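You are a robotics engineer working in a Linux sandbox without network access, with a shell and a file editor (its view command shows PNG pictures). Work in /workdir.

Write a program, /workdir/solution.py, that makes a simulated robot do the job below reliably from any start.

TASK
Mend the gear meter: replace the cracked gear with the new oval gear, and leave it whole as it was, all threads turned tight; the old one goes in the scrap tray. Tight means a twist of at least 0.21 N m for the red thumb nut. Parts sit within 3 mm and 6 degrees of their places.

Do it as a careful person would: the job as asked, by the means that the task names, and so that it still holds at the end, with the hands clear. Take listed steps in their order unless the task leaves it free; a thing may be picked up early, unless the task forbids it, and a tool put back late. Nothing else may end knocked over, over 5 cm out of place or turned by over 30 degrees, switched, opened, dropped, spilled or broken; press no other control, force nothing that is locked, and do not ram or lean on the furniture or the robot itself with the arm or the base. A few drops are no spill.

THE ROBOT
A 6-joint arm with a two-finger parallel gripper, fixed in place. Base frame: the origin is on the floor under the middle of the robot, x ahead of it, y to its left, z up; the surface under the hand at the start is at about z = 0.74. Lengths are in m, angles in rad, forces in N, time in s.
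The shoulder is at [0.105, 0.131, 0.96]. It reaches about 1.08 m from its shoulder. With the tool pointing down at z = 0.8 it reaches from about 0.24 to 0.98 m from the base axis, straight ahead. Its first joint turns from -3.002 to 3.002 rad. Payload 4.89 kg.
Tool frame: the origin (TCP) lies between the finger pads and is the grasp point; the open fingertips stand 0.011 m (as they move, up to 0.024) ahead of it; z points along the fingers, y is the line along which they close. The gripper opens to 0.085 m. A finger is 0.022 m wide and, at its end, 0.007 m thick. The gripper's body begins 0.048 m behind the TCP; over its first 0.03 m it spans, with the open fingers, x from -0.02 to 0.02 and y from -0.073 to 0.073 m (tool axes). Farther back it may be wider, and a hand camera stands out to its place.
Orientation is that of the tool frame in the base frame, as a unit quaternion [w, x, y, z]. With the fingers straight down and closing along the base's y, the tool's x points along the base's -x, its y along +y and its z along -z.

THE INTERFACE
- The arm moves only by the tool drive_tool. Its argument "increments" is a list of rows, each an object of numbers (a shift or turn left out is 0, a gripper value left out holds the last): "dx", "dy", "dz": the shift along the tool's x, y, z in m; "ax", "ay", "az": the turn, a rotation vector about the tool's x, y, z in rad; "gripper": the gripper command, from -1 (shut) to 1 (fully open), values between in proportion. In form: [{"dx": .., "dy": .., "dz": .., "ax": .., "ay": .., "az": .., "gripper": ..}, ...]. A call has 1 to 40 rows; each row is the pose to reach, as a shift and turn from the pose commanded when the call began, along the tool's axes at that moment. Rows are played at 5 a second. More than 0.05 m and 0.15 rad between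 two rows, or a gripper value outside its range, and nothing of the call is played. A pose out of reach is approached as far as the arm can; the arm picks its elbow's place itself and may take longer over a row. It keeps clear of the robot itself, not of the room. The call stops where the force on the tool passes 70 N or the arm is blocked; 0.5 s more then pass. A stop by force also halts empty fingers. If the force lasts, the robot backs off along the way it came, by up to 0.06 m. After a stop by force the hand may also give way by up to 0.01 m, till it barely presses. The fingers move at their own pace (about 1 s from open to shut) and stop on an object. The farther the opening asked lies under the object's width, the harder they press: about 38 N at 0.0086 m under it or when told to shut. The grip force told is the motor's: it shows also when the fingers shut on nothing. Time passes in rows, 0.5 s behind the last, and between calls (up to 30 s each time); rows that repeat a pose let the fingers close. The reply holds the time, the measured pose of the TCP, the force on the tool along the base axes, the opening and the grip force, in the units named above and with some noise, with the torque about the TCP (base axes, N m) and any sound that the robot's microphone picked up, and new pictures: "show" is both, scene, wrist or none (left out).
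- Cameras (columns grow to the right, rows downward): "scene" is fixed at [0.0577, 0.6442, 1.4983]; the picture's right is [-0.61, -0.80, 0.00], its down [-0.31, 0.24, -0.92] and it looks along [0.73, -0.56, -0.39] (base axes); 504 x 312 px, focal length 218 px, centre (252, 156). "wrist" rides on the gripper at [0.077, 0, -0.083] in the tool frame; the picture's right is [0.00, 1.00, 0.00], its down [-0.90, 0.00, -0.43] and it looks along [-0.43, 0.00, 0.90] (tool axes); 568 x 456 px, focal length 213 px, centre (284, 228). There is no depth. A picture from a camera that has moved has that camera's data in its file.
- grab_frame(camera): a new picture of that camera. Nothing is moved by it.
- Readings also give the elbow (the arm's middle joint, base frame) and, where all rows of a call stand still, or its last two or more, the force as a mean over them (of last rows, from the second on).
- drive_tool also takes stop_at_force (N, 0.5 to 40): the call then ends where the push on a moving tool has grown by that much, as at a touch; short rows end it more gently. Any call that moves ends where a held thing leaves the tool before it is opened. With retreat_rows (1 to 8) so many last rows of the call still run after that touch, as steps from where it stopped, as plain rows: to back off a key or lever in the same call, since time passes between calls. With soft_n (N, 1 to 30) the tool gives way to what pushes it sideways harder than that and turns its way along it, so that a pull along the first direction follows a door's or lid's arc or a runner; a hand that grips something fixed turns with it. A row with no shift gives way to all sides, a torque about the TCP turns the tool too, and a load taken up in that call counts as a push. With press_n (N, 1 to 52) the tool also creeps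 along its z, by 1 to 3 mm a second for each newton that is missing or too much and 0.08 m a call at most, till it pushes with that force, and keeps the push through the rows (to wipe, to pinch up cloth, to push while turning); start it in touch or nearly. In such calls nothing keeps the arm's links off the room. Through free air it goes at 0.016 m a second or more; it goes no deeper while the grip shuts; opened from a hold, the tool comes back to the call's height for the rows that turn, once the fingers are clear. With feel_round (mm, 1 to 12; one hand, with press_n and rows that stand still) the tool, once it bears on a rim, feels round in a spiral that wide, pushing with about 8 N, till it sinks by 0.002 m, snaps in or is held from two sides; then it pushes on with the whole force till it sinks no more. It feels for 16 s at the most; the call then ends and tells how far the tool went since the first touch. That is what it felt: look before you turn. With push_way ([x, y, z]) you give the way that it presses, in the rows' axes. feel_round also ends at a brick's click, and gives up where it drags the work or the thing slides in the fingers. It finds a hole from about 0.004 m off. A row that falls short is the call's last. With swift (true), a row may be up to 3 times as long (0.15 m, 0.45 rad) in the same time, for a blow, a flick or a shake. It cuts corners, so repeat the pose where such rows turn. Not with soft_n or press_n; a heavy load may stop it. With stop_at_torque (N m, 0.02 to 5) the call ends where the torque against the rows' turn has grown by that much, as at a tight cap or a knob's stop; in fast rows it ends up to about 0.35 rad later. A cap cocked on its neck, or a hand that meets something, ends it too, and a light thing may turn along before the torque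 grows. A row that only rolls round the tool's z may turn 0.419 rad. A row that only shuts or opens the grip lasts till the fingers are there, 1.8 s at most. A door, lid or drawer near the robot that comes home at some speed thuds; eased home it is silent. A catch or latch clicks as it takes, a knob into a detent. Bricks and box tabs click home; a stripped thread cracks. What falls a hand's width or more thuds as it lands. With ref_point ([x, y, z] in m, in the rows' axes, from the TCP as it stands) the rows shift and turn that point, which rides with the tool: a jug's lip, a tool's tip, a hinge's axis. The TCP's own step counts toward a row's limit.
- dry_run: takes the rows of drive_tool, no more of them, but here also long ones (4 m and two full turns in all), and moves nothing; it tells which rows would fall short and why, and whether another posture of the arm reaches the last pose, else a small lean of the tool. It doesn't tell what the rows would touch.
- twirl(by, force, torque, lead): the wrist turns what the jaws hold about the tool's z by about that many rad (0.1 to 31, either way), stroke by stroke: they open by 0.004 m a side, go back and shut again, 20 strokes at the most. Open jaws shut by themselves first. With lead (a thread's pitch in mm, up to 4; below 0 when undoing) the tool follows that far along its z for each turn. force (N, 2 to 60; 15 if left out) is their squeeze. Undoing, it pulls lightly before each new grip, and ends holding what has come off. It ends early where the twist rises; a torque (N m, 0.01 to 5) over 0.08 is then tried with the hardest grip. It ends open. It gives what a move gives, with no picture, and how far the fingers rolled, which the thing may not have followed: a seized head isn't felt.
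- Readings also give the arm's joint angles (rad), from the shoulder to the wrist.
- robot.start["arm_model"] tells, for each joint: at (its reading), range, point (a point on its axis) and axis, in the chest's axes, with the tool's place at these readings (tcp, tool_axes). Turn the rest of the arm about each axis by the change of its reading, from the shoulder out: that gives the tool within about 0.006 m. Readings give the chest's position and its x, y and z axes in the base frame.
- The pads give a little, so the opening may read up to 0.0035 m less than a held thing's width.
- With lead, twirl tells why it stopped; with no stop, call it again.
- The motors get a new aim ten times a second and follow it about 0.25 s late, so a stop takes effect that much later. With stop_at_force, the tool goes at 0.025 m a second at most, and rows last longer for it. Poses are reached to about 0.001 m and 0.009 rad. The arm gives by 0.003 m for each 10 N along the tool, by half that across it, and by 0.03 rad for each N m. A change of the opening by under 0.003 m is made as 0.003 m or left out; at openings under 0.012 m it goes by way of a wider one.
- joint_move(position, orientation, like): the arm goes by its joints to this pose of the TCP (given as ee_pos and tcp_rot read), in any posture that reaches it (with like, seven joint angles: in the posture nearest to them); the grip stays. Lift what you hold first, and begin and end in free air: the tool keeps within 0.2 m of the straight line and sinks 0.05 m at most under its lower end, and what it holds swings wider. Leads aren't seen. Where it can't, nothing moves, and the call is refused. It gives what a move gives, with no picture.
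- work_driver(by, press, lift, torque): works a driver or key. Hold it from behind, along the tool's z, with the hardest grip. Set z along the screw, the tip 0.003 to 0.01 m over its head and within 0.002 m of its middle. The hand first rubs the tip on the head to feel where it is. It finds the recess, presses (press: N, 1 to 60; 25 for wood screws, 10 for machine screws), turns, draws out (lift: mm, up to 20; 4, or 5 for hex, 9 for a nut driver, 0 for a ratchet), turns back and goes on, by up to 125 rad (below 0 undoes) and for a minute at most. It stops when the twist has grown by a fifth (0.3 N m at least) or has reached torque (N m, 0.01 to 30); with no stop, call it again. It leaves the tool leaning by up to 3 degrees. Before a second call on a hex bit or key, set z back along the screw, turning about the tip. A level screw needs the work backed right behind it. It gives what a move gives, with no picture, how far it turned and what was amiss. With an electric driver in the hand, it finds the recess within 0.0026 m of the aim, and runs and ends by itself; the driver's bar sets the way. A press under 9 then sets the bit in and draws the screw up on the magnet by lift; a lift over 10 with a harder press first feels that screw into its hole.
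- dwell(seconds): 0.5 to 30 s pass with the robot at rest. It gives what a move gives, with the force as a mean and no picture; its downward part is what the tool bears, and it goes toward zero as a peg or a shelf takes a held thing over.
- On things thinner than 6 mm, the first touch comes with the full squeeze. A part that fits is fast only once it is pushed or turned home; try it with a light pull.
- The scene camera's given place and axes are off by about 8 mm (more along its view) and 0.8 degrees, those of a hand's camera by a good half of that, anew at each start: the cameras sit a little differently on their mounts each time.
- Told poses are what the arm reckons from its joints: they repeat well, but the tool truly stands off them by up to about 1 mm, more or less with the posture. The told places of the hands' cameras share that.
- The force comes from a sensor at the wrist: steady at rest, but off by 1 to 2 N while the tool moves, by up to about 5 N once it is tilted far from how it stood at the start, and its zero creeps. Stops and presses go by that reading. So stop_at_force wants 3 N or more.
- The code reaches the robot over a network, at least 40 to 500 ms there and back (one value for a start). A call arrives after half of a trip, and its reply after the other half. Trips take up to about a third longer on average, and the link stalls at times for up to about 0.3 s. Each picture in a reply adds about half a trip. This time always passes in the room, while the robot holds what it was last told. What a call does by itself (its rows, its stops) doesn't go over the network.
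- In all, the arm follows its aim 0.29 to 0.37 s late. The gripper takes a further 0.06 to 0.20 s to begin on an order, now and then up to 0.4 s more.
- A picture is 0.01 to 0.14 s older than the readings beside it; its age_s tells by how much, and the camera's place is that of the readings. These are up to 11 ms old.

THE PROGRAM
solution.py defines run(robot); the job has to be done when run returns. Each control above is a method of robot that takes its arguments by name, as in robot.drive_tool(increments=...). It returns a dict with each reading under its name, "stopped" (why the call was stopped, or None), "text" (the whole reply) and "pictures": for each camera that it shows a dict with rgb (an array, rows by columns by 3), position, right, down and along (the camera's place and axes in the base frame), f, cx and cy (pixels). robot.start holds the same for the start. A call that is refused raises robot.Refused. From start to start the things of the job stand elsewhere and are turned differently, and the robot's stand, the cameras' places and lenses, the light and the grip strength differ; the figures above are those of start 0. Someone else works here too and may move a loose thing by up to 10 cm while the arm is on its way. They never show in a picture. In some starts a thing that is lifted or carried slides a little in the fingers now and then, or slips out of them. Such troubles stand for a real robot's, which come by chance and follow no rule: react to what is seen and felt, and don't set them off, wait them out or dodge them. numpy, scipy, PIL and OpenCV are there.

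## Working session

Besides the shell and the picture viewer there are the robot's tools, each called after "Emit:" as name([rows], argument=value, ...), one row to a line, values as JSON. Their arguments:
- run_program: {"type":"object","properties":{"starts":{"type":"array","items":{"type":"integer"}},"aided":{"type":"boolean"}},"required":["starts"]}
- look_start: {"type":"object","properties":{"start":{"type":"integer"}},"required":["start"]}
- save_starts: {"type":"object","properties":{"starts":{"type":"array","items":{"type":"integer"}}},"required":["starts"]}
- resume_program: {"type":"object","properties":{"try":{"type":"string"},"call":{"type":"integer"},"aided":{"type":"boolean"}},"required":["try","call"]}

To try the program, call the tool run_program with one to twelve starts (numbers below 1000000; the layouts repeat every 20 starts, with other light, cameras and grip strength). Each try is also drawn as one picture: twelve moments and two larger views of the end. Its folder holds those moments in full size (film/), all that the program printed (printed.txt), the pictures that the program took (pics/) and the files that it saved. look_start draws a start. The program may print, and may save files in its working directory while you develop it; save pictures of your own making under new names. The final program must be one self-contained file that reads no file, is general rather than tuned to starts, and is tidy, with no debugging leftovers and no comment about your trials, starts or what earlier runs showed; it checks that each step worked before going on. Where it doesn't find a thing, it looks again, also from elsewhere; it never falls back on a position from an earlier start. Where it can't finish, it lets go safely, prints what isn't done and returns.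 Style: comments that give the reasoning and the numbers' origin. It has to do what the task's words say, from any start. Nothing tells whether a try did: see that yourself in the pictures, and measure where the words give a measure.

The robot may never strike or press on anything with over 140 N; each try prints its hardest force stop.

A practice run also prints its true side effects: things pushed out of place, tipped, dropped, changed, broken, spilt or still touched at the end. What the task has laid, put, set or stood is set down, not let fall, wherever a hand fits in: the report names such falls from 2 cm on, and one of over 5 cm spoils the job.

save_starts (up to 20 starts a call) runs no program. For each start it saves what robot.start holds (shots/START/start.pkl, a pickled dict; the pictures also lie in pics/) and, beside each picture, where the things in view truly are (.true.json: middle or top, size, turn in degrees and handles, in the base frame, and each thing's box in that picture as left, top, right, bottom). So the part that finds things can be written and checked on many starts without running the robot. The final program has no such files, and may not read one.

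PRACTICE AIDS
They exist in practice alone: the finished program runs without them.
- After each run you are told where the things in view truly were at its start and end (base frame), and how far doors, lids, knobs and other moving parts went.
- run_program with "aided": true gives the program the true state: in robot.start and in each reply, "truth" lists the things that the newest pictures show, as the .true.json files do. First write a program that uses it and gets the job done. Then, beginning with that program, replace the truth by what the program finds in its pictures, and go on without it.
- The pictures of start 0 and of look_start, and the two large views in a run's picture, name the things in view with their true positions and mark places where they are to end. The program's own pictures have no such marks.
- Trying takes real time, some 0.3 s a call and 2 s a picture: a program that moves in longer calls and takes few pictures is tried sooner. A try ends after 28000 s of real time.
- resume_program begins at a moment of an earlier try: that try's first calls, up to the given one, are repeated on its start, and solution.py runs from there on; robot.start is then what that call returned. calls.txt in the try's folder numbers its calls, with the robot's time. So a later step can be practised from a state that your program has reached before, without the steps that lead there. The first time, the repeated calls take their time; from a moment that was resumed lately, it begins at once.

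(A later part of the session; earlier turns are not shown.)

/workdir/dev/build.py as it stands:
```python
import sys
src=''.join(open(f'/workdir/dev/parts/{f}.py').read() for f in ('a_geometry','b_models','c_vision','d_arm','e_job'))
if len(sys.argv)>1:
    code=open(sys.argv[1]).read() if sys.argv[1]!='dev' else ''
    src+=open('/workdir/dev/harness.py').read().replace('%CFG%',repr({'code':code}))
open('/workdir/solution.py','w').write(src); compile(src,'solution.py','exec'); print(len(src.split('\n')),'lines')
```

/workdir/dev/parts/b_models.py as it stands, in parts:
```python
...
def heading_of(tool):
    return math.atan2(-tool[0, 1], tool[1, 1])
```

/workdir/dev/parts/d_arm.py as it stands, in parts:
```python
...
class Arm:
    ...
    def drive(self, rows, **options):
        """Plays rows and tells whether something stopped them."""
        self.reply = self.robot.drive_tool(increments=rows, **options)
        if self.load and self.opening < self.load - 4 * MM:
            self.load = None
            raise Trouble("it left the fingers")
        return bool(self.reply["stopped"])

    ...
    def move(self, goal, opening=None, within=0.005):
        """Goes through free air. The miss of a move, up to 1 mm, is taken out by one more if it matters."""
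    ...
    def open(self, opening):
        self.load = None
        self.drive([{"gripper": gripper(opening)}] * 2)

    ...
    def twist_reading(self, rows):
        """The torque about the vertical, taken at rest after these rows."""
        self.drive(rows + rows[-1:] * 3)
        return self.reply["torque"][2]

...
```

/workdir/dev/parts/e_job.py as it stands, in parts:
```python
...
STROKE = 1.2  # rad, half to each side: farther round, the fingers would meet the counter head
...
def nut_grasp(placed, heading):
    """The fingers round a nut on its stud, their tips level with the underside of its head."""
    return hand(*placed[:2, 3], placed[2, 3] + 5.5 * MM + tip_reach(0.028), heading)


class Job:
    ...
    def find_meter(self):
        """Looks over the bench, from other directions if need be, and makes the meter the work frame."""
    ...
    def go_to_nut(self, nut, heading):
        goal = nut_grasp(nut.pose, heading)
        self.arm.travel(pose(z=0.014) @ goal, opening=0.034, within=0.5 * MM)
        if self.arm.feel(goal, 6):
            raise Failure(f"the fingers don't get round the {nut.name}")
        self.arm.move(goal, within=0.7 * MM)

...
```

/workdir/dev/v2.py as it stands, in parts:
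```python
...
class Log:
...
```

```bash
cd /workdir; for s in runs/016_*; do echo $s; cat $s/out.txt | cut -c1-200; done
```

```text
runs/016_start101
    2 search red 1  [-282.1, 673.8, 44.2] yaw 27.5 tilt 0 m0.66 c0.92 e0.156
    4 search red 1  [-282.2, 676.7, 43.8] yaw 27.7 tilt 0 m0.68 c1.00 e0.148
    cal [-3.0, -4.4, -5.8, 9.0, -10.7, 2.8, 0.7, -10.5, -8.2] 0.71 [720.3 -59.5]
    20 search red 3  [215.3, 50.1, 11.8] yaw 0.0 tilt 0 m0.68 c1.00 e0.164
    20 search white 3  [-113.8, -135.4, 19.2] yaw 3.1 tilt 0 m0.56 c0.80 e0.068
done: find the meter
done: unscrew the left nut
done: unscrew the right nut
done: take off the counter head
done: take off the bearing cover
done: take off the sealing plate
    143 search red 2  [214.7, 50.3, 14.5] yaw -0.0 tilt 0 m0.60 c1.00 e0.095
    153 search red 1  [214.8, 49.5, 12.8] yaw -0.2 tilt 0 m0.65 c1.00 e0.128
    162 search brown 2  [215.0, 50.6, 18.6] yaw 179.7 tilt 0 m0.70 c0.95 e0.110
done: put the cracked gear in the scrap tray
    168 search white 2  [-114.7, -135.4, 18.6] yaw -179.5 tilt 0 m0.68 c0.87 e0.101
    185 seated new gear True [-0.1, 0.1, 2.1, 0.0, -0.0, 39.7] m0.63 c0.85
    189 seated magnet rotor True [-0.5, 0.1, 0.9, 0.0, 0.0, -36.8] m0.66 c1.00
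    193 seated new gear True [-0.5, -0.1, 2.9, 0.0, -0.0, 14.3] m0.63 c0.79
done: fit the new gear
    199 search green 2  [133.9, -227.7, 4.3] yaw -179.8 tilt 0 m0.83 c1.00 e0.237
    220 seated sealing plate True [-0.2, 0.4, 1.9, 22.6, 1.9, 1.3] m0.76 c1.00
done: put back the sealing plate
    226 search grey 2  [133.4, -125.9, 9.2] yaw -179.8 tilt 0 m0.80 c1.00 e0.185
    245 seated bearing cover True [-0.8, 0.5, 1.9, 26.0, -5.4, 3.4] m0.75 c1.00
done: put back the bearing cover
    251 search dark 2  [-217.8, -125.4, 11.1] yaw -0.1 tilt 0 m0.73 c1.00 e0.193
    271 seated counter head True [-0.1, 0.7, 0.1, 12.4, 4.8, 2.0] m0.76 c1.00
done: put back the counter head
    277 search red 2  [-35.7, -205.8, 8.5] yaw -143.2 tilt 0 m0.81 c1.00 e0.121
    295 seated left nut True [0.3, -0.2, 0.8, 0.0, -0.0, 10.4] m0.61 c1.00
   twist 0.3 0.015 [-2.1, -3.8, 0.2] 0.0277
   twist 0.6 0.025 [-3.2, -3.5, 1.1] 0.0274
   twist 0.9 0.015 [-3.1, -3.7, 0.8] 0.0274
   twist 1.2 0.005 [-2.6, -2.9, 0.8] 0.0274
   twist 0.3 0.03 [-1.7, -3.5, 0.9] 0.0281
   twist 0.6 0.0 [-3.3, -3.2, 0.6] 0.0281
   twist 0.9 0.04 [-2.9, -2.4, 0.7] 0.0281
   twist 1.2 0.06 [-5.1, -0.6, 1.1] 0.0281
   twist 0.3 0.08 [0.0, -1.9, 0.2] 0.0277
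   twist 0.6 0.15 [-0.4, -0.4, 1.0] 0.0277
   twist 0.72 0.19 [-0.8, -2.6, 0.9] 0.0281
   twist 0.84 0.16 [1.3, -1.0, 0.6] 0.0281
   twist 0.96 -0.03 [-3.6, -3.2, 2.0] 0.0277
   twist 1.08 0.16 [-3.4, 0.6, 1.8] 0.0274
   twist 1.2 0.18 [-2.2, 1.3, 0.7] 0.0274
   twist 0.12 0.195 [1.7, -1.3, 0.8] 0.0274
   twist 0.24 0.255 [1.9, -1.8, 0.6] 0.0274
   twist 0.36 0.215 [1.8, -1.5, 0.5] 0.0277
   twist 0.48 0.145 [-1.6, -3.2, 2.0] 0.0281
   twist 0.6 0.035 [1.5, -0.8, 0.7] 0.0277
   twist 0.72 0.105 [-0.6, -1.1, 2.0] 0.0274
   twist 0.84 0.295 [1.5, -1.0, 0.8] 0.0274
   twist 0.96 0.215 [-1.2, -1.5, 2.9] 0.0277
   twist 1.08 0.095 [0.7, 0.4, 1.1] 0.0281
   twist 1.2 -0.035 [-2.7, -1.1, 3.5] 0.0277
   twist 0.12 0.02 [-2.3, -2.2, 2.6] 0.0277
   twist 0.24 0.07 [-2.1, -4.4, 0.5] 0.0274
   twist 0.36 0.3 [0.5, -3.9, 0.8] 0.0274
left nut: tightened to 0.30 N m
    371 seated left nut False [-0.9, -0.6, 3.4, -0.0, -0.0, -1.7] m0.64 c1.00
Stopped, because the left nut is tight but doesn't sit down. Not done: screw on the left nut; screw on the right nut.
END 372 960.2
runs/016_start102
    2 search red 1  [308.0, 540.1, 43.0] yaw -24.1 tilt 0 m0.70 c0.99 e0.180
    4 search red 1  [313.9, 537.7, 44.6] yaw -24.1 tilt 0 m0.67 c1.00 e0.143
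    cal [0.6, 2.1, -6.2, -0.3, -2.9, 3.9, -0.1, 0.0, -9.7] 0.79 [619.7 -60.2]
    20 search red 3  [214.9, 49.6, 11.2] yaw -180.0 tilt 0 m0.74 c1.00 e0.198
    20 search white 3  [-222.7, -39.6, 19.5] yaw -140.8 tilt 0 m0.80 c0.83 e0.153
done: find the meter
done: unscrew the left nut
done: unscrew the right nut
done: take off the counter head
done: take off the bearing cover
done: take off the sealing plate
    143 search red 2  [214.9, 49.8, 14.5] yaw 179.8 tilt 0 m0.59 c1.00 e0.089
    151 search red 1  [214.7, 50.1, 14.5] yaw -0.1 tilt 0 m0.66 c1.00 e0.126
    160 search brown 2  [215.6, 50.6, 19.3] yaw -1.7 tilt 0 m0.72 c0.93 e0.106
done: put the cracked gear in the scrap tray
    166 search white 2  [-222.3, -39.4, 17.7] yaw 41.9 tilt 0 m0.71 c0.87 e0.105
    174 hold new gear True [ -2.2  -0.    0.2  -2.1 143.1  -1. ]
   feel: time: 515.9
    186 seated new gear True [0.3, -0.2, 0.6, -0.0, -0.0, -36.5] m0.68 c0.59
    190 seated magnet rotor True [-0.3, 0.4, 0.5, -0.0, 0.0, 4.5] m0.71 c1.00
    194 seated new gear True [0.2, -0.1, 0.5, -0.0, -0.0, -34.4] m0.64 c0.65
done: fit the new gear
    200 search green 2  [133.9, -225.6, 6.2] yaw -179.7 tilt 0 m0.75 c1.00 e0.196
    220 seated sealing plate True [-0.0, -0.5, 0.2, -0.3, -2.2, 2.2] m0.82 c1.00
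done: put back the sealing plate
    226 search grey 2  [134.3, -126.3, 9.2] yaw -179.9 tilt 0 m0.83 c1.00 e0.199
    245 seated bearing cover True [-0.1, 0.1, 0.6, 16.1, -3.2, -3.3] m0.83 c1.00
done: put back the bearing cover
    251 search dark 2  [-136.2, -167.5, 12.6] yaw 0.4 tilt 0 m0.76 c1.00 e0.199
counter head: it has been moved; looking again
    261 search dark 2  [-87.8, -97.9, 11.0] yaw 0.3 tilt 0 m0.78 c1.00 e0.219
    265 search dark 2  [-87.5, -97.5, 10.8] yaw 0.3 tilt 0 m0.82 c1.00 e0.227
    281 seated counter head True [0.4, 0.1, -0.0, -2.9, 4.7, 3.2] m0.85 c1.00
done: put back the counter head
    287 search red 2  [32.4, -205.9, 10.6] yaw 101.5 tilt 0 m0.77 c1.00 e0.127
    291 search red 2  [-36.2, -206.3, 7.3] yaw 112.7 tilt 0 m0.80 c1.00 e0.121
    295 search red 2  [32.3, -205.9, 10.6] yaw 128.5 tilt 0 m0.76 c1.00 e0.127
    299 search red 2  [-36.1, -206.4, 7.7] yaw 84.5 tilt 0 m0.82 c1.00 e0.127
    303 search red 2  [32.3, -205.8, 10.8] yaw -50.6 tilt 0 m0.77 c1.00 e0.128
    307 search red 2  [-35.8, -206.5, 9.5] yaw 113.6 tilt 0 m0.82 c1.00 e0.125
    311 search red 2  [32.8, -205.8, 10.7] yaw 38.4 tilt 0 m0.78 c1.00 e0.132
    315 search red 2  [-36.2, -206.5, 7.5] yaw 155.9 tilt 0 m0.82 c1.00 e0.127
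    319 search red 2  [-35.9, -206.4, 7.2] yaw 157.2 tilt 0 m0.84 c1.00 e0.127
    339 seated left nut True [-0.3, -0.2, 1.1, -0.0, -0.0, 32.1] m0.73 c1.00
   twist 0.3 0.01 [1.4, 3.2, 0.1] 0.0276
   twist 0.6 0.0 [2.1, 3.3, -0.1] 0.0276
   twist 0.9 0.0 [3.0, 1.2, 0.0] 0.0276
   twist 1.2 0.01 [3.1, 1.3, -0.4] 0.0276
   twist 0.3 -0.025 [-0.3, -0.5, -0.3] 0.028
   twist 0.6 0.035 [-0.5, -1.0, -0.2] 0.028
   twist 0.9 0.065 [-0.9, -0.6, 0.1] 0.028
   twist 1.2 0.165 [0.2, -0.2, -0.1] 0.028
   twist 0.12 0.17 [1.6, -1.2, 0.0] 0.0273
   twist 0.24 0.26 [0.7, -1.0, -0.3] 0.0273
   twist 0.36 0.32 [-1.7, -1.0, 2.5] 0.0276
left nut: tightened to 0.32 N m
    383 seated left nut True [-0.2, -0.2, 1.6, -0.0, -0.0, 5.7] m0.69 c1.00
done: screw on the left nut
    389 search red 2  [34.1, -205.7, 7.4] yaw -96.9 tilt 0 m0.84 c1.00 e0.127
    409 seated right nut True [-0.4, -0.1, 0.3, 0.0, -0.0, 10.3] m0.78 c1.00
   twist 0.3 0.015 [0.6, -0.2, 2.4] 0.0276
   twist 0.6 0.035 [1.5, -0.3, 2.1] 0.0276
   twist 0.9 0.015 [-0.3, -0.3, 0.8] 0.0276
   twist 1.2 0.035 [0.6, -0.3, 0.2] 0.0276
   twist 0.3 -0.025 [-0.8, -0.5, 1.0] 0.0276
   twist 0.6 -0.045 [0.1, -1.3, -0.2] 0.0273
   twist 0.9 0.025 [-0.3, 0.0, 0.1] 0.0273
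   twist 1.2 0.035 [-1.3, 1.4, 0.0] 0.0273
   twist 0.3 0.14 [-0.3, -0.8, 0.2] 0.0273
   twist 0.42 0.19 [1.2, -0.8, -0.1] 0.0269
   twist 0.54 0.23 [-0.9, 0.1, 0.0] 0.0273
   twist 0.66 0.3 [-0.9, -0.2, 1.5] 0.0273
right nut: tightened to 0.30 N m
    457 seated right nut True [-0.5, -0.2, 1.0, -0.0, -0.0, -3.1] m0.74 c1.00
done: screw on the right nut
END 458 1116.8
runs/016_start23
    2 search red 1  [381.2, 628.7, 42.9] yaw 63.3 tilt 0 m0.42 c0.41 e-0.049
    4 search red 1  None
    6 search red 1  [101.7, 764.5, 46.2] yaw -3.3 tilt 0 m0.73 c0.95 e0.192
    8 search red 1  [99.8, 763.7, 46.1] yaw -3.2 tilt 0 m0.65 c1.00 e0.138
    cal [-0.1, 0.2, 8.7, 3.8, 1.6, -3.9, 0.1, 2.6, 4.0] 0.67 [770.4 -59.9]
    24 search red 3  [215.1, 49.8, 11.9] yaw 179.8 tilt 0 m0.65 c1.00 e0.147
    24 search white 3  [-58.7, -122.7, 16.5] yaw 143.8 tilt 0 m0.73 c0.85 e0.136
done: find the meter
done: unscrew the left nut
done: unscrew the right nut
done: take off the counter head
done: take off the bearing cover
sealing plate: it left the fingers; looking again
    147 search green 4 T [76.1, -131.7, 17.6] yaw -1.3 tilt 14 m0.80 c1.00 e0.221
    155 search green 4 T [76.5, -131.7, 17.0] yaw 179.0 tilt 167 m0.78 c1.00 e0.238
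    183 search green 4 T [223.9, -247.4, 3.7] yaw -179.7 tilt 178 m0.79 c1.00 e0.238
done: take off the sealing plate
    205 search red 2  [215.1, 49.6, 14.0] yaw -0.0 tilt 0 m0.60 c1.00 e0.093
    214 search red 1  [215.2, 49.7, 11.8] yaw -0.4 tilt 0 m0.64 c1.00 e0.120
    223 search brown 2  [215.3, 50.6, 19.1] yaw -0.4 tilt 0 m0.68 c0.94 e0.097
done: put the cracked gear in the scrap tray
    229 search white 2  [-58.6, -122.6, 15.9] yaw 142.6 tilt 0 m0.72 c0.97 e0.109
    246 seated new gear True [0.1, -0.1, 1.6, -0.0, -0.0, 3.0] m0.68 c0.95
    250 seated magnet rotor True [-0.3, 0.3, 1.4, 0.0, -0.0, 3.5] m0.66 c1.00
    254 seated new gear True [-0.1, -0.0, 1.4, -0.0, -0.0, 1.8] m0.69 c0.89
done: fit the new gear
    260 search green 2  [282.3, -125.7, 4.3] yaw 179.8 tilt 0 m0.80 c1.00 e0.222
sealing plate: it left the fingers; looking again
    275 seated sealing plate False [1.2, 1.4, -6.1, 73.0, 49.6, -7.6] m0.57 c0.00
    283 search green 4 T [78.2, -69.9, 8.1] yaw 13.7 tilt 171 m0.79 c1.00 e0.259
    291 search green 4 T [78.1, -69.7, 8.8] yaw 13.7 tilt 9 m0.80 c1.00 e0.246
sealing plate: the fingers had no room, so it was drawn out; looking again
    313 search green 4 T [46.7, -87.0, 4.4] yaw 13.7 tilt 1 m0.81 c1.00 e0.195
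sealing plate: the fingers had no room, so it was drawn out; looking again
    330 search green 4 T [10.7, -102.4, 4.1] yaw 15.0 tilt 179 m0.78 c1.00 e0.204
sealing plate: it left the fingers; looking again
    346 search green 4 T [8.6, -98.4, 3.7] yaw 25.8 tilt 0 m0.82 c1.00 e0.244
   feel: time: 975.2
    367 seated sealing plate True [-0.6, -0.3, 1.7, 28.8, 3.0, -14.9] m0.77 c1.00
done: put back the sealing plate
    373 search grey 2  [134.0, -132.1, 9.5] yaw 12.5 tilt 0 m0.77 c1.00 e0.175
    391 seated bearing cover True [-0.2, 0.5, 3.0, 22.0, -20.9, 2.9] m0.73 c1.00
done: put back the bearing cover
    397 search dark 2  [-164.4, -125.6, 10.2] yaw -0.4 tilt 0 m0.73 c1.00 e0.181
    405 hold counter head True [-0.3 -0.  -8.   0.  29.8 -0.1]
    413 seated counter head True [0.6, 0.2, -0.4, 9.1, -3.3, -0.3] m0.77 c1.00
done: put back the counter head
    419 search red 2  [-36.0, -205.5, 8.2] yaw 85.0 tilt 0 m0.76 c1.00 e0.108
    436 seated left nut True [-0.3, -0.5, 1.7, -0.0, -0.0, 20.7] m0.64 c1.00
   twist 0.3 0.035 [-3.8, -2.1, 1.0] 0.0276
   twist 0.6 0.015 [-4.1, -1.6, 1.3] 0.0276
   twist 0.9 0.035 [-5.8, -1.0, 1.1] 0.0276
   twist 1.2 0.025 [-5.9, -0.8, 1.3] 0.0276
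   twist 0.3 -0.005 [-1.5, -0.1, 1.6] 0.0272
   twist 0.6 0.025 [-1.6, 0.1, 0.8] 0.0272
   twist 0.9 0.135 [-3.9, 0.3, 0.9] 0.0272
   twist 1.2 0.245 [-6.9, -0.5, 3.4] 0.0272
   twist 0.12 0.205 [-1.1, -0.3, 4.3] 0.0272
   twist 0.24 0.295 [-0.2, -1.3, 1.1] 0.0276
   twist 0.36 0.185 [-2.5, -2.5, 0.3] 0.028
   twist 0.48 0.145 [-0.4, -1.6, 0.7] 0.028
   twist 0.6 0.035 [-3.6, -2.1, 1.1] 0.0276
   twist 0.72 0.145 [-5.4, 0.7, 3.1] 0.0272
   twist 0.84 0.225 [-4.9, -0.2, 1.4] 0.0276
   twist 0.96 0.155 [-3.9, -1.3, 1.0] 0.028
   twist 1.08 0.015 [-7.0, -0.5, 1.9] 0.028
   twist 1.2 -0.135 [-3.6, 1.6, 0.6] 0.0272
   twist 0.12 0.0 [0.4, 0.5, 0.3] 0.0276
   twist 0.24 0.14 [-1.4, 0.0, 1.8] 0.0272
   twist 0.36 0.16 [-2.7, 0.4, 3.7] 0.0276
   twist 0.48 0.1 [0.0, -0.5, 0.7] 0.028
   twist 0.6 0.03 [-3.6, 0.0, 3.5] 0.0276
   twist 0.72 0.0 [2.2, -0.4, 0.5] 0.0272
   twist 0.84 0.26 [0.3, 1.6, 0.5] 0.0272
   twist 0.96 0.16 [-1.4, 0.0, 1.1] 0.028
   twist 1.08 0.06 [0.6, -0.1, 0.6] 0.028
   twist 1.2 -0.09 [-5.9, 1.8, 4.1] 0.0276
left nut: tightened to 0.29 N m
    507 seated left nut True [-0.4, -0.5, 2.5, 0.0, -0.0, 7.8] m0.59 c1.00
done: screw on the left nut
    513 search red 2  [34.0, -205.4, 7.2] yaw 142.3 tilt 0 m0.77 c1.00 e0.111
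    531 seated right nut True [-0.5, -0.6, 0.7, -0.0, 0.0, 24.2] m0.68 c1.00
   twist 0.3 -0.035 [-2.0, -0.4, 1.2] 0.0276
   twist 0.6 -0.035 [-1.6, -0.3, 0.7] 0.0276
   twist 0.9 0.015 [-6.5, -0.2, 2.2] 0.0276
   twist 1.2 0.025 [-6.0, 0.1, 1.2] 0.0276
   twist 0.3 -0.005 [-2.9, -2.1, 1.0] 0.0268
   twist 0.6 0.045 [-3.5, -2.4, 1.1] 0.0268
   twist 0.9 0.175 [-5.4, -0.1, 1.2] 0.0272
   twist 1.02 0.235 [-6.2, -0.3, 1.8] 0.0272
   twist 1.14 0.325 [-6.4, 0.5, 1.7] 0.0272
right nut: tightened to 0.33 N m
    573 seated right nut True [-0.5, -0.4, 0.9, 0.0, 0.0, 16.2] m0.67 c1.00
done: screw on the right nut
END 574 1536.9
runs/016_start36
    2 search red 1  [-368.3, 418.0, 42.6] yaw 69.3 tilt 0 m0.41 c1.00 e0.016
    4 search red 1  [-381.6, 429.1, 42.8] yaw 47.8 tilt 0 m0.79 c1.00 e0.202
    cal [-0.2, -0.5, 0.5, 2.5, -4.9, 2.9, -0.1, -1.6, -4.2] 0.72 [ 59.9 569.5]
    20 search red 3  [214.7, 49.8, 11.9] yaw -0.1 tilt 0 m0.66 c1.00 e0.153
    20 search white 3  [-79.3, 90.1, 15.6] yaw -63.3 tilt 0 m0.73 c0.86 e0.121
done: find the meter
done: unscrew the left nut
done: unscrew the right nut
done: take off the counter head
done: take off the bearing cover
done: take off the sealing plate
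    144 search red 2  [214.7, 49.8, 13.5] yaw 180.0 tilt 0 m0.64 c1.00 e0.110
    154 search red 1  [214.8, 50.0, 14.5] yaw 0.0 tilt 0 m0.65 c1.00 e0.120
    163 search brown 2  [215.9, 49.6, 19.3] yaw 15.8 tilt 0 m0.65 c0.97 e0.089
done: put the cracked gear in the scrap tray
    169 search white 2  [-79.1, 89.8, 17.4] yaw 116.2 tilt 0 m0.68 c0.96 e0.094
    188 seated new gear True [-0.1, -0.4, 1.3, 0.0, -0.0, -18.4] m0.61 c0.61
    192 seated magnet rotor True [0.6, -0.2, 0.2, 0.0, -0.0, -53.3] m0.64 c0.98
    196 seated new gear True [0.1, -0.6, 1.5, 0.0, -0.0, -5.1] m0.58 c0.75
done: fit the new gear
    202 search green 2  [133.9, -226.5, 4.0] yaw 179.7 tilt 0 m0.79 c1.00 e0.214
    222 seated sealing plate True [-0.3, 0.0, 0.7, 9.5, -3.8, 3.7] m0.77 c1.00
done: put back the sealing plate
    228 search grey 2  [134.3, -126.6, 8.0] yaw -179.8 tilt 0 m0.85 c1.00 e0.208
    247 seated bearing cover True [0.0, 0.6, 1.3, 18.7, -4.4, 0.9] m0.75 c1.00
done: put back the bearing cover
    253 search dark 2  [-135.9, -126.5, 11.7] yaw 0.0 tilt 0 m0.74 c1.00 e0.187
    271 seated counter head True [0.2, 0.1, 0.3, -6.0, 3.6, -0.3] m0.76 c1.00
done: put back the counter head
    277 search red 2  [-35.4, -206.3, 7.5] yaw 54.1 tilt 0 m0.80 c1.00 e0.118
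    295 seated left nut True [-0.3, -0.3, 1.9, -0.0, -0.0, -11.7] m0.67 c1.00
   twist 0.3 0.025 [-0.7, 0.4, -0.2] 0.0273
   twist 0.6 0.005 [-0.5, 0.7, 0.1] 0.0273
   twist 0.9 0.025 [0.2, 1.3, 0.1] 0.0273
   twist 1.2 0.015 [0.2, 5.3, 0.2] 0.0273
   twist 0.3 0.04 [-0.3, 0.1, 2.5] 0.0275
   twist 0.6 0.03 [-0.2, 0.2, 0.0] 0.0275
   twist 0.9 0.02 [0.3, 0.2, 0.0] 0.0275
   twist 1.2 0.06 [-0.1, 0.1, 0.1] 0.0275
   twist 0.3 0.15 [-0.8, 4.3, -0.1] 0.0279
   twist 0.42 0.15 [-0.8, 3.8, 0.8] 0.0279
   twist 0.54 0.21 [-0.1, 4.4, 0.3] 0.0279
   twist 0.66 0.16 [-1.4, 5.3, 0.1] 0.0279
   twist 0.78 0.07 [-0.9, 4.9, -0.1] 0.0275
   twist 0.9 0.09 [-0.1, 4.2, 0.1] 0.0273
   twist 1.02 0.24 [1.1, 3.9, 1.4] 0.0273
   twist 1.14 0.26 [-0.4, 5.5, 0.1] 0.0273
   twist 1.2 0.27 [0.0, 2.9, 2.5] 0.0275
   twist 0.12 0.2 [0.6, 2.7, 0.4] 0.0273
   twist 0.24 0.18 [0.3, 1.7, 0.0] 0.0275
   twist 0.36 0.12 [0.0, 0.6, -0.2] 0.0279
   twist 0.48 0.03 [0.7, 3.6, -0.2] 0.0275
   twist 0.6 -0.03 [0.1, 2.6, 0.2] 0.0273
   twist 0.72 0.26 [0.5, 0.9, -0.3] 0.0273
   twist 0.84 0.25 [0.3, -1.4, 2.5] 0.0275
   twist 0.96 0.1 [0.3, -2.0, 2.9] 0.0279
   twist 1.08 -0.03 [0.0, -2.4, 3.4] 0.0275
   twist 1.2 0.0 [0.0, 0.5, 0.2] 0.0273
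left nut: tightened to 0.27 N m
    367 seated left nut True [-0.3, -0.4, 2.3, 0.0, -0.0, -18.4] m0.69 c1.00
done: screw on the left nut
    373 search red 2  [34.7, -206.5, 7.5] yaw -5.6 tilt 0 m0.82 c1.00 e0.122
    393 seated right nut True [-0.7, -0.3, 1.4, -0.0, 0.0, -2.4] m0.75 c1.00
   twist 0.3 0.0 [-0.7, -0.6, -0.2] 0.0279
   twist 0.6 0.02 [-0.7, -1.6, 0.1] 0.0279
   twist 0.9 0.0 [-0.7, -0.7, -0.3] 0.0279
   twist 1.2 -0.01 [-0.9, -0.1, 0.0] 0.0279
   twist 0.3 0.02 [-1.3, -0.4, 0.1] 0.0275
   twist 0.6 -0.01 [-0.7, 0.1, -0.1] 0.0275
   twist 0.9 0.0 [-0.7, 0.1, -0.3] 0.0275
   twist 1.2 0.04 [-0.7, 0.1, 0.0] 0.0275
   twist 0.3 0.12 [-1.6, 2.9, -0.2] 0.0273
   twist 0.6 0.25 [-1.5, 2.1, 0.6] 0.0273
   twist 0.72 0.34 [-1.4, 3.3, -0.1] 0.0273
right nut: tightened to 0.34 N m
    439 seated right nut True [0.3, 0.1, -0.1, -0.0, -0.0, -6.2] m0.71 c1.00
done: screw on the right nut
END 440 1114.4
```

```bash
cd /workdir && cat > /tmp/x1.py <<'E'
def exp(robot):
    job=Job(robot); arm=job.arm; job.find_meter(); nut=job.nuts[0]
    def yaw():
        arm.drive([{}],show='wrist')
        c=[t for t in arm.reply['truth'] if 'nut' in t['name'] and 'centre' in t]
        t=min(c,key=lambda t:np.linalg.norm(np.array(t['centre'])-arm.reply['ee_pos'])); return t['yaw']
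    job.go_to_nut(nut,-STROKE/2); print('start yaw',yaw())
    def undo():
        arm.move(nut_grasp(nut.pose,-STROKE/2)); z=arm.twist_reading([{}]); arm.drive([{'gripper':-1}]*2); print(' grip',arm.reply['grasp_force'])
        print(' undo',[(round(arm.twist_reading([{'az':-0.06}])-z,2),yaw()) for i in range(6)])
        arm.drive([{'az':-0.28*i} for i in (1,2,3,3)]); arm.open(0.034); print(' undone',yaw())
    def start():
        arm.move(nut_grasp(nut.pose,STROKE/2)); z=arm.twist_reading([{}]); arm.drive([{'gripper':-1}]*2); return z
    undo()
    for k in range(3):
        z=start(); print('A',[(round(arm.twist_reading([{'az':0.12}])-z,2),yaw()) for i in range(10)]); arm.open(0.034)
    for step,lim in ((0.05,0.3),(0.1,0.35),(0.1,0.5),(0.3,0.5)):
        undo()
        for k in range(3):
            z=start(); n=round(1.2/step); st=arm.drive([{'az':step*i} for i in range(1,n+1)],stop_at_torque=lim)
            print('B',step,lim,st,round(math.degrees(heading_of(arm.tool))),round(arm.reply['torque'][2]-z,2),yaw()); arm.open(0.034)
    print(arm.reply['text'])
globals()['_run']=exp
E
python3 dev/build.py /tmp/x1.py; grep -ih "thud\|sound\|heard" runs/016_start23/*.txt runs/013*/*.txt | head -5 | cut -c1-250
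```

```text
1414 lines
```

Emit:
run_program(starts=[36,101], aided=true)

```text
start 36: the program ran to its end; ended at 409 s after 263 calls; force stops 0; side effects: none; picture: runs/017_start36/film.png
truly, at the start (base frame, m): oval gear middle [-0.019, 0.66, 0.755], turned -64.0 degrees; sealing plate middle [0.06, 0.57, 0.786], turned 0.0 degrees; bearing cover middle [0.06, 0.57, 0.797], turned 0.0 degrees; counter head middle [0.06, 0.57, 0.814], turned 0.0 degrees; red thumb nut middle [0.015, 0.57, 0.818], turned 0.0 degrees; red thumb nut middle [0.105, 0.57, 0.818], turned 0.0 degrees; scrap tray top [0.275, 0.62, 0.744], turned 0.0 degrees; red lead middle [0.492, 0.501, 0.743]
truly, at the end (base frame, m): oval gear middle [-0.019, 0.66, 0.755], turned -64.0 degrees; sealing plate middle [0.06, 0.57, 0.786], turned 0.0 degrees; bearing cover middle [0.06, 0.57, 0.797], turned 0.0 degrees; counter head middle [0.06, 0.57, 0.814], turned 0.0 degrees; red thumb nut middle [0.015, 0.57, 0.818], turned -38.0 degrees; red thumb nut middle [0.105, 0.57, 0.818], turned 0.0 degrees; scrap tray top [0.275, 0.62, 0.744], turned 0.0 degrees; green spares tray middle [-0.145, 0.62, 0.745], turned 0.0 degrees; scrap tray middle [0.275, 0.62, 0.751], turned 0.0 degrees; gear meter leaflet middle [0.14, 0.841, 0.873], turned -7.0 degrees; spanner middle [-0.095, 0.31, 0.744], turned 3.0 degrees

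start 101: the program ran to its end; ended at 433 s after 260 calls; force stops 0; side effects: none; picture: runs/017_start101/film.png
truly, at the start (base frame, m): oval gear middle [0.585, 0.055, 0.755], turned -89.0 degrees; sealing plate middle [0.72, -0.06, 0.786], turned -90.0 degrees; bearing cover middle [0.72, -0.06, 0.797], turned -90.0 degrees; counter head middle [0.72, -0.06, 0.814], turned -90.0 degrees; red thumb nut middle [0.72, -0.015, 0.818], turned -90.0 degrees; red thumb nut middle [0.72, -0.105, 0.818], turned -90.0 degrees; scrap tray top [0.77, -0.275, 0.744], turned -90.0 degrees; scrap tray middle [0.77, -0.275, 0.751], turned -90.0 degrees; red lead middle [0.651, -0.492, 0.743]; red plug middle [0.758, -0.46, 0.746], turned -90.0 degrees
truly, at the end (base frame, m): oval gear middle [0.585, 0.055, 0.755], turned -89.0 degrees; sealing plate middle [0.72, -0.06, 0.786], turned -90.0 degrees; bearing cover middle [0.72, -0.06, 0.797], turned -90.0 degrees; counter head middle [0.72, -0.06, 0.814], turned -90.0 degrees; red thumb nut middle [0.72, -0.015, 0.818], turned -128.0 degrees; red thumb nut middle [0.72, -0.105, 0.818], turned -90.0 degrees; scrap tray top [0.77, -0.275, 0.744], turned -90.0 degrees; green spares tray middle [0.77, 0.145, 0.745], turned -90.0 degrees; gear meter leaflet middle [0.957, -0.167, 0.873], turned -88.0 degrees; scrap tray middle [0.77, -0.275, 0.751], turned -90.0 degrees; spanner middle [0.46, 0.095, 0.744], turned -87.0 degrees
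```

```bash
cd /workdir; for s in runs/017_*; do echo $s; grep -v search $s/out.txt | cut -c1-260; done
```

```text
runs/017_start101
    cal [-3.0, -4.5, -5.7, 8.4, -10.6, 2.7, 0.5, -10.7, -8.4] 0.71 [720.4 -59.4]
start yaw -90.0
 grip 40.0
 undo [(-0.06, -87.0), (-0.04, -83.0), (-0.04, -80.0), (-0.03, -76.0), (-0.05, -72.0), (-0.04, -69.0)]
 undone -21.0
A [(0.02, -28.0), (0.04, -34.0), (-0.01, -41.0), (0.03, -48.0), (0.04, -55.0), (0.04, -61.0), (0.04, -68.0), (0.05, -75.0), (0.04, -82.0), (0.07, -88.0)]
A [(0.07, -95.0), (0.09, -102.0), (0.13, -108.0), (0.2, -114.0), (0.12, -115.0), (0.08, -115.0), (0.24, -117.0), (0.34, -122.0), (0.32, -126.0), (0.22, -127.0)]
A [(0.29, -127.0), (0.22, -127.0), (0.12, -127.0), (0.25, -127.0), (0.33, -128.0), (0.23, -128.0), (0.12, -128.0), (0.03, -128.0), (0.35, -129.0), (0.35, -129.0)]
 grip 39.3
 undo [(-0.05, -129.0), (-0.05, -129.0), (-0.15, -129.0), (-0.24, -128.0), (-0.27, -125.0), (-0.2, -122.0)]
 undone -74.0
B 0.05 0.3 True -9 -0.26 -113.0
B 0.05 0.3 True 21 -0.25 -113.0
B 0.05 0.3 True 21 -0.27 -113.0
 grip 39.8
 undo [(-0.11, -109.0), (-0.09, -106.0), (-0.08, -102.0), (0.02, -99.0), (-0.07, -95.0), (-0.07, -91.0)]
 undone -43.0
B 0.1 0.35 False -34 0.26 -109.0
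B 0.1 0.35 True 19 -0.31 -115.0
B 0.1 0.35 True 16 -0.33 -119.0
 grip 40.3
 undo [(-0.15, -116.0), (-0.11, -112.0), (-0.09, -109.0), (-0.09, -106.0), (-0.1, -102.0), (-0.04, -99.0)]
 undone -50.0
B 0.1 0.5 False -34 0.24 -109.0
B 0.1 0.5 True 9 -0.18 -124.0
B 0.1 0.5 True 4 -0.07 -126.0
 grip 39.9
 undo [(-0.15, -126.0), (-0.04, -126.0), (-0.02, -126.0), (-0.12, -126.0), (-0.22, -125.0), (-0.23, -122.0)]
 undone -73.0
B 0.3 0.5 True -26 -0.03 -127.0
B 0.3 0.5 True -30 -0.17 -128.0
B 0.3 0.5 True -30 -0.13 -128.0
time: 432.8
ee_pos: [0.7202, -0.0145, 0.8392]
tcp_rot: [-0.002, 0.861, 0.509, 0.0]
force: [0.0, 0.5, 0.7]
mean force: [-0.12, 0.57, 0.82]
torque: [-0.07, 0.0, 0.01]
gripper_width: 0.0346
grasp_force: 0.0
joint angles: [-0.227, 0.579, 0.0, 1.632, 2.21, 1.569, 1.847]
elbow: [0.2879, -0.0459, 1.316]
joints allow a turn about the tool's z of: [1.222, -4.887]
chest position: [-0.0003, -0.0001, 0.9599]
chest axes: [[1.0, 0.0, 0.0], [0.0, 1.0, 0.0], [0.0, 0.0, 1.0]]
END 260 432.8
runs/017_start36
    cal [-0.2, -0.4, 0.5, 3.6, -4.8, 2.7, 0.9, -1.8, -2.8] 0.69 [ 59.9 569.4]
start yaw 0.0
 grip 39.5
 undo [(-0.04, 4.0), (-0.04, 7.0), (-0.03, 11.0), (-0.04, 14.0), (-0.04, 17.0), (-0.03, 21.0)]
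 undone 69.0
A [(0.03, 62.0), (0.03, 55.0), (0.03, 49.0), (0.05, 41.0), (0.04, 35.0), (0.04, 28.0), (0.05, 21.0), (0.05, 14.0), (0.05, 8.0), (0.07, 1.0)]
A [(0.08, -5.0), (0.13, -13.0), (0.18, -19.0), (0.22, -25.0), (0.14, -25.0), (0.08, -25.0), (0.26, -27.0), (0.32, -32.0), (0.37, -36.0), (0.19, -37.0)]
A [(0.34, -37.0), (0.23, -37.0), (0.11, -37.0), (0.24, -38.0), (0.32, -38.0), (0.2, -38.0), (0.12, -38.0), (0.08, -38.0), (0.41, -39.0), (0.33, -39.0)]
 grip 39.6
 undo [(-0.03, -39.0), (0.03, -39.0), (-0.14, -39.0), (-0.29, -38.0), (-0.3, -36.0), (-0.33, -33.0)]
 undone 15.0
B 0.05 0.3 True -4 -0.2 -19.0
B 0.05 0.3 True 24 -0.25 -21.0
B 0.05 0.3 True 23 -0.25 -21.0
 grip 39.5
 undo [(-0.09, -18.0), (-0.06, -14.0), (-0.06, -11.0), (-0.06, -8.0), (-0.06, -4.0), (-0.04, 0.0)]
 undone 48.0
B 0.1 0.35 False -34 0.26 -19.0
B 0.1 0.35 True 20 -0.3 -25.0
B 0.1 0.35 True 18 -0.33 -26.0
 grip 40.3
 undo [(-0.15, -23.0), (-0.12, -20.0), (-0.08, -16.0), (-0.06, -13.0), (-0.08, -9.0), (-0.07, -6.0)]
 undone 42.0
B 0.1 0.5 False -34 0.26 -19.0
B 0.1 0.5 True 7 -0.15 -35.0
B 0.1 0.5 True 4 -0.04 -37.0
 grip 40.2
 undo [(-0.15, -36.0), (-0.07, -36.0), (-0.03, -36.0), (-0.16, -36.0), (-0.27, -35.0), (-0.23, -32.0)]
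 undone 16.0
B 0.3 0.5 True -25 -0.14 -37.0
B 0.3 0.5 False -34 0.37 -38.0
B 0.3 0.5 False -33 0.4 -38.0
time: 408.7
ee_pos: [0.0147, 0.5691, 0.8392]
tcp_rot: [-0.001, 0.293, 0.956, -0.003]
force: [0.3, 0.1, 0.4]
mean force: [0.48, 0.72, 0.29]
torque: [0.01, 0.04, 0.01]
gripper_width: 0.0337
grasp_force: 0.1
joint angles: [1.412, 0.41, 0.0, 1.913, 2.32, 1.569, 2.009]
elbow: [0.0801, 0.1692, 1.3501]
joints allow a turn about the tool's z of: [1.047, -5.061]
chest position: [-0.0001, -0.0001, 0.9599]
chest axes: [[1.0, 0.0, 0.0], [0.0, 1.0, 0.0], [0.0, 0.0, 1.0]]
END 263 408.7
```

```bash
cd /workdir && cat > /tmp/a.py <<'E'
exec(open('/workdir/dev/v2.py').read())
for d in ('016_start101','016_start36','016_start23'):
    L=Log(d); print([(round(r['time']),r['grasp_force']) for t,r in L.log if r['grasp_force']>5])
E
python3 /tmp/a.py; sed -n 322,364p runs/016_start36/trace.txt | cut -c1-120; echo;  sed -n 40,92p runs/017_start36/trace.txt | grep -v PIC| cut -c1-120; ls runs/016_start23; grep -c . runs/016_start23/calls.txt; sed -n 135,137p runs/016_start23/calls.txt | cut -c1-300
```

```text
[(489, 39.8), (533, 39.5), (590, 38.5), (641, 39.2), (690, 38.5), (734, 39.2)]
[(478, 39.5), (523, 40.0), (577, 39.1), (626, 39.5), (668, 39.6), (710, 40.5), (947, 39.6)]
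[(637, 34.9), (685, 35.0), (948, 34.2), (1020, 35.2), (1069, 34.6), (1117, 35.2), (1369, 35.1)]
322 844 move<tighten<run<run [-44.5, -0.7, 100.0] h34 F[-0.1, -0.1, -0.1] w34.1 
323 846 move<tighten<run<run [-44.9, 0.1, 99.9] h34 F[-0.4, 0.2, -0.1] w34.1 
324 847 twist_reading<tighten<run<run [-44.9, 0.2, 99.9] h34 F[-0.6, 0.0, 0.1] w34.1 
325 849 twist_reading<tighten<run<run [-44.9, 0.2, 99.9] h34 F[-0.6, 0.1, 0.0] w34.1 
326 850 tighten<run<run<<module> [-44.9, 0.2, 100.0] h34 F[-0.6, 0.1, 0.3] w27.5 
327 852 twist_reading<tighten<run<run [-45.0, 0.3, 99.9] h17 F[-0.3, 0.1, 2.5] w27.5 
328 854 twist_reading<tighten<run<run [-44.9, 0.3, 99.9] h0 F[-0.2, 0.2, 0.0] w27.5 
329 855 twist_reading<tighten<run<run [-44.9, 0.3, 99.8] h-17 F[0.3, 0.2, 0.0] w27.5 
330 857 twist_reading<tighten<run<run [-44.9, 0.4, 99.8] h-34 F[-0.1, 0.1, 0.1] w27.5 
331 858 open<tighten<run<run [-44.9, 0.3, 99.8] h-34 F[-0.3, 0.1, -0.1] w33.7 
332 861 move<tighten<run<run [-44.9, -0.2, 99.2] h35 F[-0.3, 0.1, 0.0] w33.7 
333 862 twist_reading<tighten<run<run [-44.9, -0.2, 99.1] h34 F[-0.4, 0.0, 0.1] w33.7 
334 864 twist_reading<tighten<run<run [-44.9, -0.2, 99.2] h34 F[-0.2, 0.2, 0.0] w33.7 
335 866 tighten<run<run<<module> [-45.0, -0.1, 99.3] h34 F[-1.1, 1.0, 0.2] w27.9 
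336 867 twist_reading<tighten<run<run [-45.1, 0.1, 99.2] h17 F[-0.8, 4.3, -0.1] w27.9 
337 869 twist_reading<tighten<run<run [-45.2, 0.2, 99.2] h10 F[-0.8, 3.8, 0.8] w27.9 
338 870 twist_reading<tighten<run<run [-45.2, 0.3, 99.2] h4 F[-0.1, 4.4, 0.3] w27.9 
339 872 twist_reading<tighten<run<run [-45.2, 0.3, 99.2] h-3 F[-1.4, 5.3, 0.1] w27.9 
340 874 twist_reading<tighten<run<run [-45.2, 0.5, 99.3] h-10 F[-0.9, 4.9, -0.1] w27.5 
341 875 twist_reading<tighten<run<run [-44.7, 0.4, 99.4] h-17 F[-0.1, 4.2, 0.1] w27.3 
342 877 twist_reading<tighten<run<run [-45.1, 0.5, 99.3] h-23 F[1.1, 3.9, 1.4] w27.3 
343 878 twist_reading<tighten<run<run [-44.9, 0.4, 99.3] h-30 F[-0.4, 5.5, 0.1] w27.3 
344 880 twist_reading<tighten<run<run [-44.8, 0.4, 99.3] h-34 F[0.0, 2.9, 2.5] w27.5 
345 882 open<tighten<run<run [-44.8, 0.4, 99.3] h-34 F[0.1, -0.1, 0.1] w34.3 
346 885 move<tighten<run<run [-45.7, -0.6, 99.2] h34 F[-0.1, 0.0, 0.0] w34.3 
347 886 move<tighten<run<run [-44.7, -0.5, 99.0] h34 F[0.0, -0.2, 0.2] w34.3 
348 888 move<tighten<run<run [-45.1, 0.4, 100.1] h34 F[-0.4, -0.3, 0.0] w34.3 
349 889 twist_reading<tighten<run<run [-45.0, 0.4, 100.1] h34 F[-0.5, 0.0, 0.2] w34.3 
350 891 twist_reading<tighten<run<run [-45.0, 0.5, 100.1] h34 F[-0.5, -0.2, 0.1] w34.3 
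351 892 tighten<run<run<<module> [-44.9, 0.3, 100.2] h35 F[0.3, -0.5, 0.3] w27.3 
352 894 twist_reading<tighten<run<run [-44.7, 0.4, 100.2] h28 F[0.6, 2.7, 0.4] w27.3 
353 896 twist_reading<tighten<run<run [-44.3, 0.3, 100.3] h21 F[0.3, 1.7, 0.0] w27.5 
354 897 twist_reading<tighten<run<run [-44.8, 0.2, 100.4] h14 F[0.0, 0.6, -0.2] w27.9 
355 899 twist_reading<tighten<run<run [-44.5, 0.2, 100.3] h7 F[0.7, 3.6, -0.2] w27.5 
356 900 twist_reading<tighten<run<run [-44.5, 0.2, 100.4] h0 F[0.1, 2.6, 0.2] w27.3 
357 902 twist_reading<tighten<run<run [-44.4, 0.2, 100.4] h-6 F[0.5, 0.9, -0.3] w27.3 
358 904 twist_reading<tighten<run<run [-44.4, 0.1, 100.4] h-13 F[0.3, -1.4, 2.5] w27.5 
359 905 twist_reading<tighten<run<run [-44.4, 0.1, 100.4] h-20 F[0.3, -2.0, 2.9] w27.9 
360 907 twist_reading<tighten<run<run [-44.3, -0.0, 100.5] h-28 F[0.0, -2.4, 3.4] w27.5 
361 908 twist_reading<tighten<run<run [-44.4, 0.1, 100.6] h-34 F[0.0, 0.5, 0.2] w27.3 
362 911 open<tighten<run<run [-44.5, 0.1, 100.6] h-34 F[-0.1, 0.3, 0.2] w34.1 
363 912 move<tighten<run<run [-44.3, 0.4, 130.4] h-34 F[0.1, -0.2, -0.3] w34.1 
364 914 move<travel<look_from<views_of [32.0, -0.1, 126.7] h0 F[-0.6, -0.3, 0.2] w84.7 

41 75 twist_reading<undo<exp<run [-44.7, 0.4, 99.7] h-17 F[0.1, 0.0, 0.6] w27.9 
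43 77 twist_reading<undo<exp<run [-44.7, 0.4, 99.8] h-14 F[-0.2, -0.1, 0.2] w27.9 
45 80 undo<exp<run<<module> [-44.7, 0.4, 99.9] h34 F[0.1, -0.5, 0.4] w27.9 
46 81 open<undo<exp<run [-44.7, 0.4, 99.3] h34 F[0.2, -0.1, 0.2] w33.7 
48 84 move<start<exp<run [-45.3, -0.5, 99.3] h34 F[0.5, 0.0, 0.4] w33.7 
49 85 twist_reading<start<exp<run [-45.3, -0.4, 99.3] h34 F[0.2, 0.1, 0.2] w33.7 
50 87 start<exp<run<<module> [-45.5, -0.2, 99.4] h35 F[-1.0, 2.0, 0.7] w27.9 
51 88 twist_reading<exp<run<<module> [-45.5, -0.1, 99.4] h28 F[0.1, 0.6, 0.1] w27.9 
53 91 twist_reading<exp<run<<module> [-45.6, 0.0, 99.4] h21 F[0.0, 0.5, 0.6] w27.9 
55 94 twist_reading<exp<run<<module> [-45.7, 0.1, 99.3] h14 F[-0.8, 4.7, 0.4] w27.9 
57 96 twist_reading<exp<run<<module> [-45.7, 0.3, 99.3] h7 F[-1.0, 3.7, 0.5] w27.9 
59 99 twist_reading<exp<run<<module> [-45.8, 0.7, 99.4] h0 F[-1.0, 4.5, 0.1] w27.9 
61 102 twist_reading<exp<run<<module> [-45.8, 0.8, 99.4] h-7 F[-0.9, 4.0, 0.1] w27.9 
63 104 twist_reading<exp<run<<module> [-45.8, 1.0, 99.3] h-13 F[-0.6, 4.1, 0.1] w27.9 
65 107 twist_reading<exp<run<<module> [-45.7, 1.2, 99.3] h-20 F[-0.4, 3.9, 0.0] w27.9 
67 110 twist_reading<exp<run<<module> [-45.6, 1.1, 99.0] h-27 F[-0.3, 3.7, 0.0] w27.9 
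69 112 twist_reading<exp<run<<module> [-45.5, 1.1, 99.0] h-34 F[-0.5, 4.0, 0.1] w27.5 
71 115 open<exp<run<<module> [-45.5, 1.1, 99.0] h-34 F[0.2, 0.1, 0.1] w33.7 
72 118 move<start<exp<run [-44.8, -1.8, 100.0] h34 F[0.4, 0.1, 0.0] w33.7 
73 119 twist_reading<start<exp<run [-44.8, -1.8, 100.0] h34 F[0.2, 0.1, 0.2] w33.7 
74 121 start<exp<run<<module> [-45.9, -0.5, 100.5] h34 F[-2.1, 4.1, 0.2] w27.9 
75 123 twist_reading<exp<run<<module> [-45.9, -0.3, 100.5] h28 F[-3.2, 2.7, 0.1] w27.9 
77 125 twist_reading<exp<run<<module> [-45.9, -0.2, 100.4] h21 F[-4.1, 6.4, -0.1] w27.9 
79 128 twist_reading<exp<run<<module> [-45.9, -0.1, 100.4] h14 F[-3.9, 6.3, 0.1] w27.9 
81 130 twist_reading<exp<run<<module> [-45.8, 0.1, 100.4] h7 F[-2.8, 5.3, 0.2] w27.9 
83 133 twist_reading<exp<run<<module> [-45.1, 0.2, 100.8] h0 F[-0.8, 4.1, 0.4] w27.9 
85 136 twist_reading<exp<run<<module> [-45.0, 0.2, 100.9] h-7 F[-1.2, 6.2, 0.4] w27.3 
87 138 twist_reading<exp<run<<module> [-44.7, 0.1, 100.9] h-13 F[-0.5, 5.6, 0.3] w27.3 
89 141 twist_reading<exp<run<<module> [-44.4, 0.1, 100.5] h-20 F[2.1, 6.5, 0.1] w27.3 
91 144 twist_reading<exp<run<<module> [-44.7, 0.2, 100.5] h-27 F[1.8, 7.4, 0.2] w27.5 
calls.txt
film
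film.png
log2.pkl
out.txt
pics
printed.txt
solution.py
trace.txt
574
135 463.9 s drive_tool
136 466.1 s drive_tool
137 470.9 s drive_tool
```

```bash
cd /workdir && cat > /tmp/x1.py <<'E'
def exp(robot):
    job=Job(robot); arm=job.arm; job.find_meter(); nut=job.nuts[0]
    def yaw():
        arm.drive([{}],show='wrist')
        c=[t for t in arm.reply['truth'] if 'nut' in t['name'] and 'centre' in t]
        t=min(c,key=lambda t:np.linalg.norm(np.array(t['centre'])-arm.reply['ee_pos'])); return t['yaw']
    job.go_to_nut(nut,-STROKE/2); y0=yaw()
    def undo(a):
        arm.move(nut_grasp(nut.pose,-STROKE/2)); arm.drive([{'gripper':-1}]*2)
        arm.drive([{'az':-a/4*i} for i in (1,2,3,4,4)]); arm.open(0.034); print(' undone',yaw()-y0)
    def start():
        arm.move(nut_grasp(nut.pose,STROKE/2),within=0.0007); z=arm.twist_reading([{}]); arm.drive([{'gripper':-1}]*2); return z
    undo(0.3)
    for step in (0.12,0.2,0.3,0.4):
        for k in range(3):
            z=start(); r=[float(round(arm.twist_reading([{'az':step}])-z,2)) for i in range(round(1.2/step))]; arm.open(0.034); print(step,r,yaw()-y0)
        undo(1.2)
    for k in range(3):
        z=start(); r=arm.twist_reading([{'az':0.4*i} for i in (1,2,3)])-z; arm.open(0.034); print('fast',r,yaw()-y0)
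globals()['_run']=exp
E
python3 dev/build.py /tmp/x1.py
```

```text
1414 lines
```

Emit:
run_program(starts=[36,23], aided=true)

```text
start 36: the program ran to its end; ended at 339 s after 205 calls; force stops 0; side effects: none; picture: runs/018_start36/film.png
truly, at the start (base frame, m): oval gear middle [-0.019, 0.66, 0.755], turned -64.0 degrees; sealing plate middle [0.06, 0.57, 0.786], turned 0.0 degrees; bearing cover middle [0.06, 0.57, 0.797], turned 0.0 degrees; counter head middle [0.06, 0.57, 0.814], turned 0.0 degrees; red thumb nut middle [0.015, 0.57, 0.818], turned 0.0 degrees; red thumb nut middle [0.105, 0.57, 0.818], turned 0.0 degrees; scrap tray top [0.275, 0.62, 0.744], turned 0.0 degrees; red lead middle [0.492, 0.501, 0.743]
truly, at the end (base frame, m): oval gear middle [-0.019, 0.66, 0.755], turned -64.0 degrees; sealing plate middle [0.06, 0.57, 0.786], turned 0.0 degrees; bearing cover middle [0.06, 0.57, 0.797], turned 0.0 degrees; counter head middle [0.06, 0.57, 0.814], turned 0.0 degrees; red thumb nut middle [0.015, 0.57, 0.818], turned -38.0 degrees; red thumb nut middle [0.105, 0.57, 0.818], turned 0.0 degrees; scrap tray top [0.275, 0.62, 0.744], turned 0.0 degrees; green spares tray middle [-0.145, 0.62, 0.745], turned 0.0 degrees; scrap tray middle [0.275, 0.62, 0.751], turned 0.0 degrees; gear meter leaflet middle [0.14, 0.841, 0.873], turned -7.0 degrees; spanner middle [-0.095, 0.31, 0.744], turned 3.0 degrees

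start 23: the program ran to its end; ended at 408 s after 219 calls; force stops 0; side effects: none; picture: runs/018_start23/film.png
truly, at the start (base frame, m): oval gear middle [0.648, -0.001, 0.755], turned -127.0 degrees; sealing plate middle [0.77, -0.06, 0.786], turned -90.0 degrees; bearing cover middle [0.77, -0.06, 0.797], turned -90.0 degrees; counter head middle [0.77, -0.06, 0.814], turned -90.0 degrees; red thumb nut middle [0.77, -0.015, 0.818], turned -90.0 degrees; red thumb nut middle [0.77, -0.105, 0.818], turned -90.0 degrees; scrap tray top [0.82, -0.275, 0.744], turned -90.0 degrees; spanner middle [0.51, 0.095, 0.744], turned -87.0 degrees
truly, at the end (base frame, m): oval gear middle [0.648, -0.001, 0.755], turned -127.0 degrees; sealing plate middle [0.77, -0.06, 0.786], turned -90.0 degrees; bearing cover middle [0.77, -0.06, 0.797], turned -90.0 degrees; counter head middle [0.77, -0.06, 0.814], turned -90.0 degrees; red thumb nut middle [0.77, -0.015, 0.818], turned -127.0 degrees; red thumb nut middle [0.77, -0.105, 0.818], turned -90.0 degrees; scrap tray top [0.82, -0.275, 0.744], turned -90.0 degrees; green spares tray middle [0.82, 0.145, 0.745], turned -90.0 degrees; gear meter leaflet middle [0.994, -0.078, 0.873], turned -88.0 degrees; scrap tray middle [0.82, -0.275, 0.751], turned -90.0 degrees; spanner middle [0.51, 0.095, 0.744], turned -87.0 degrees
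```

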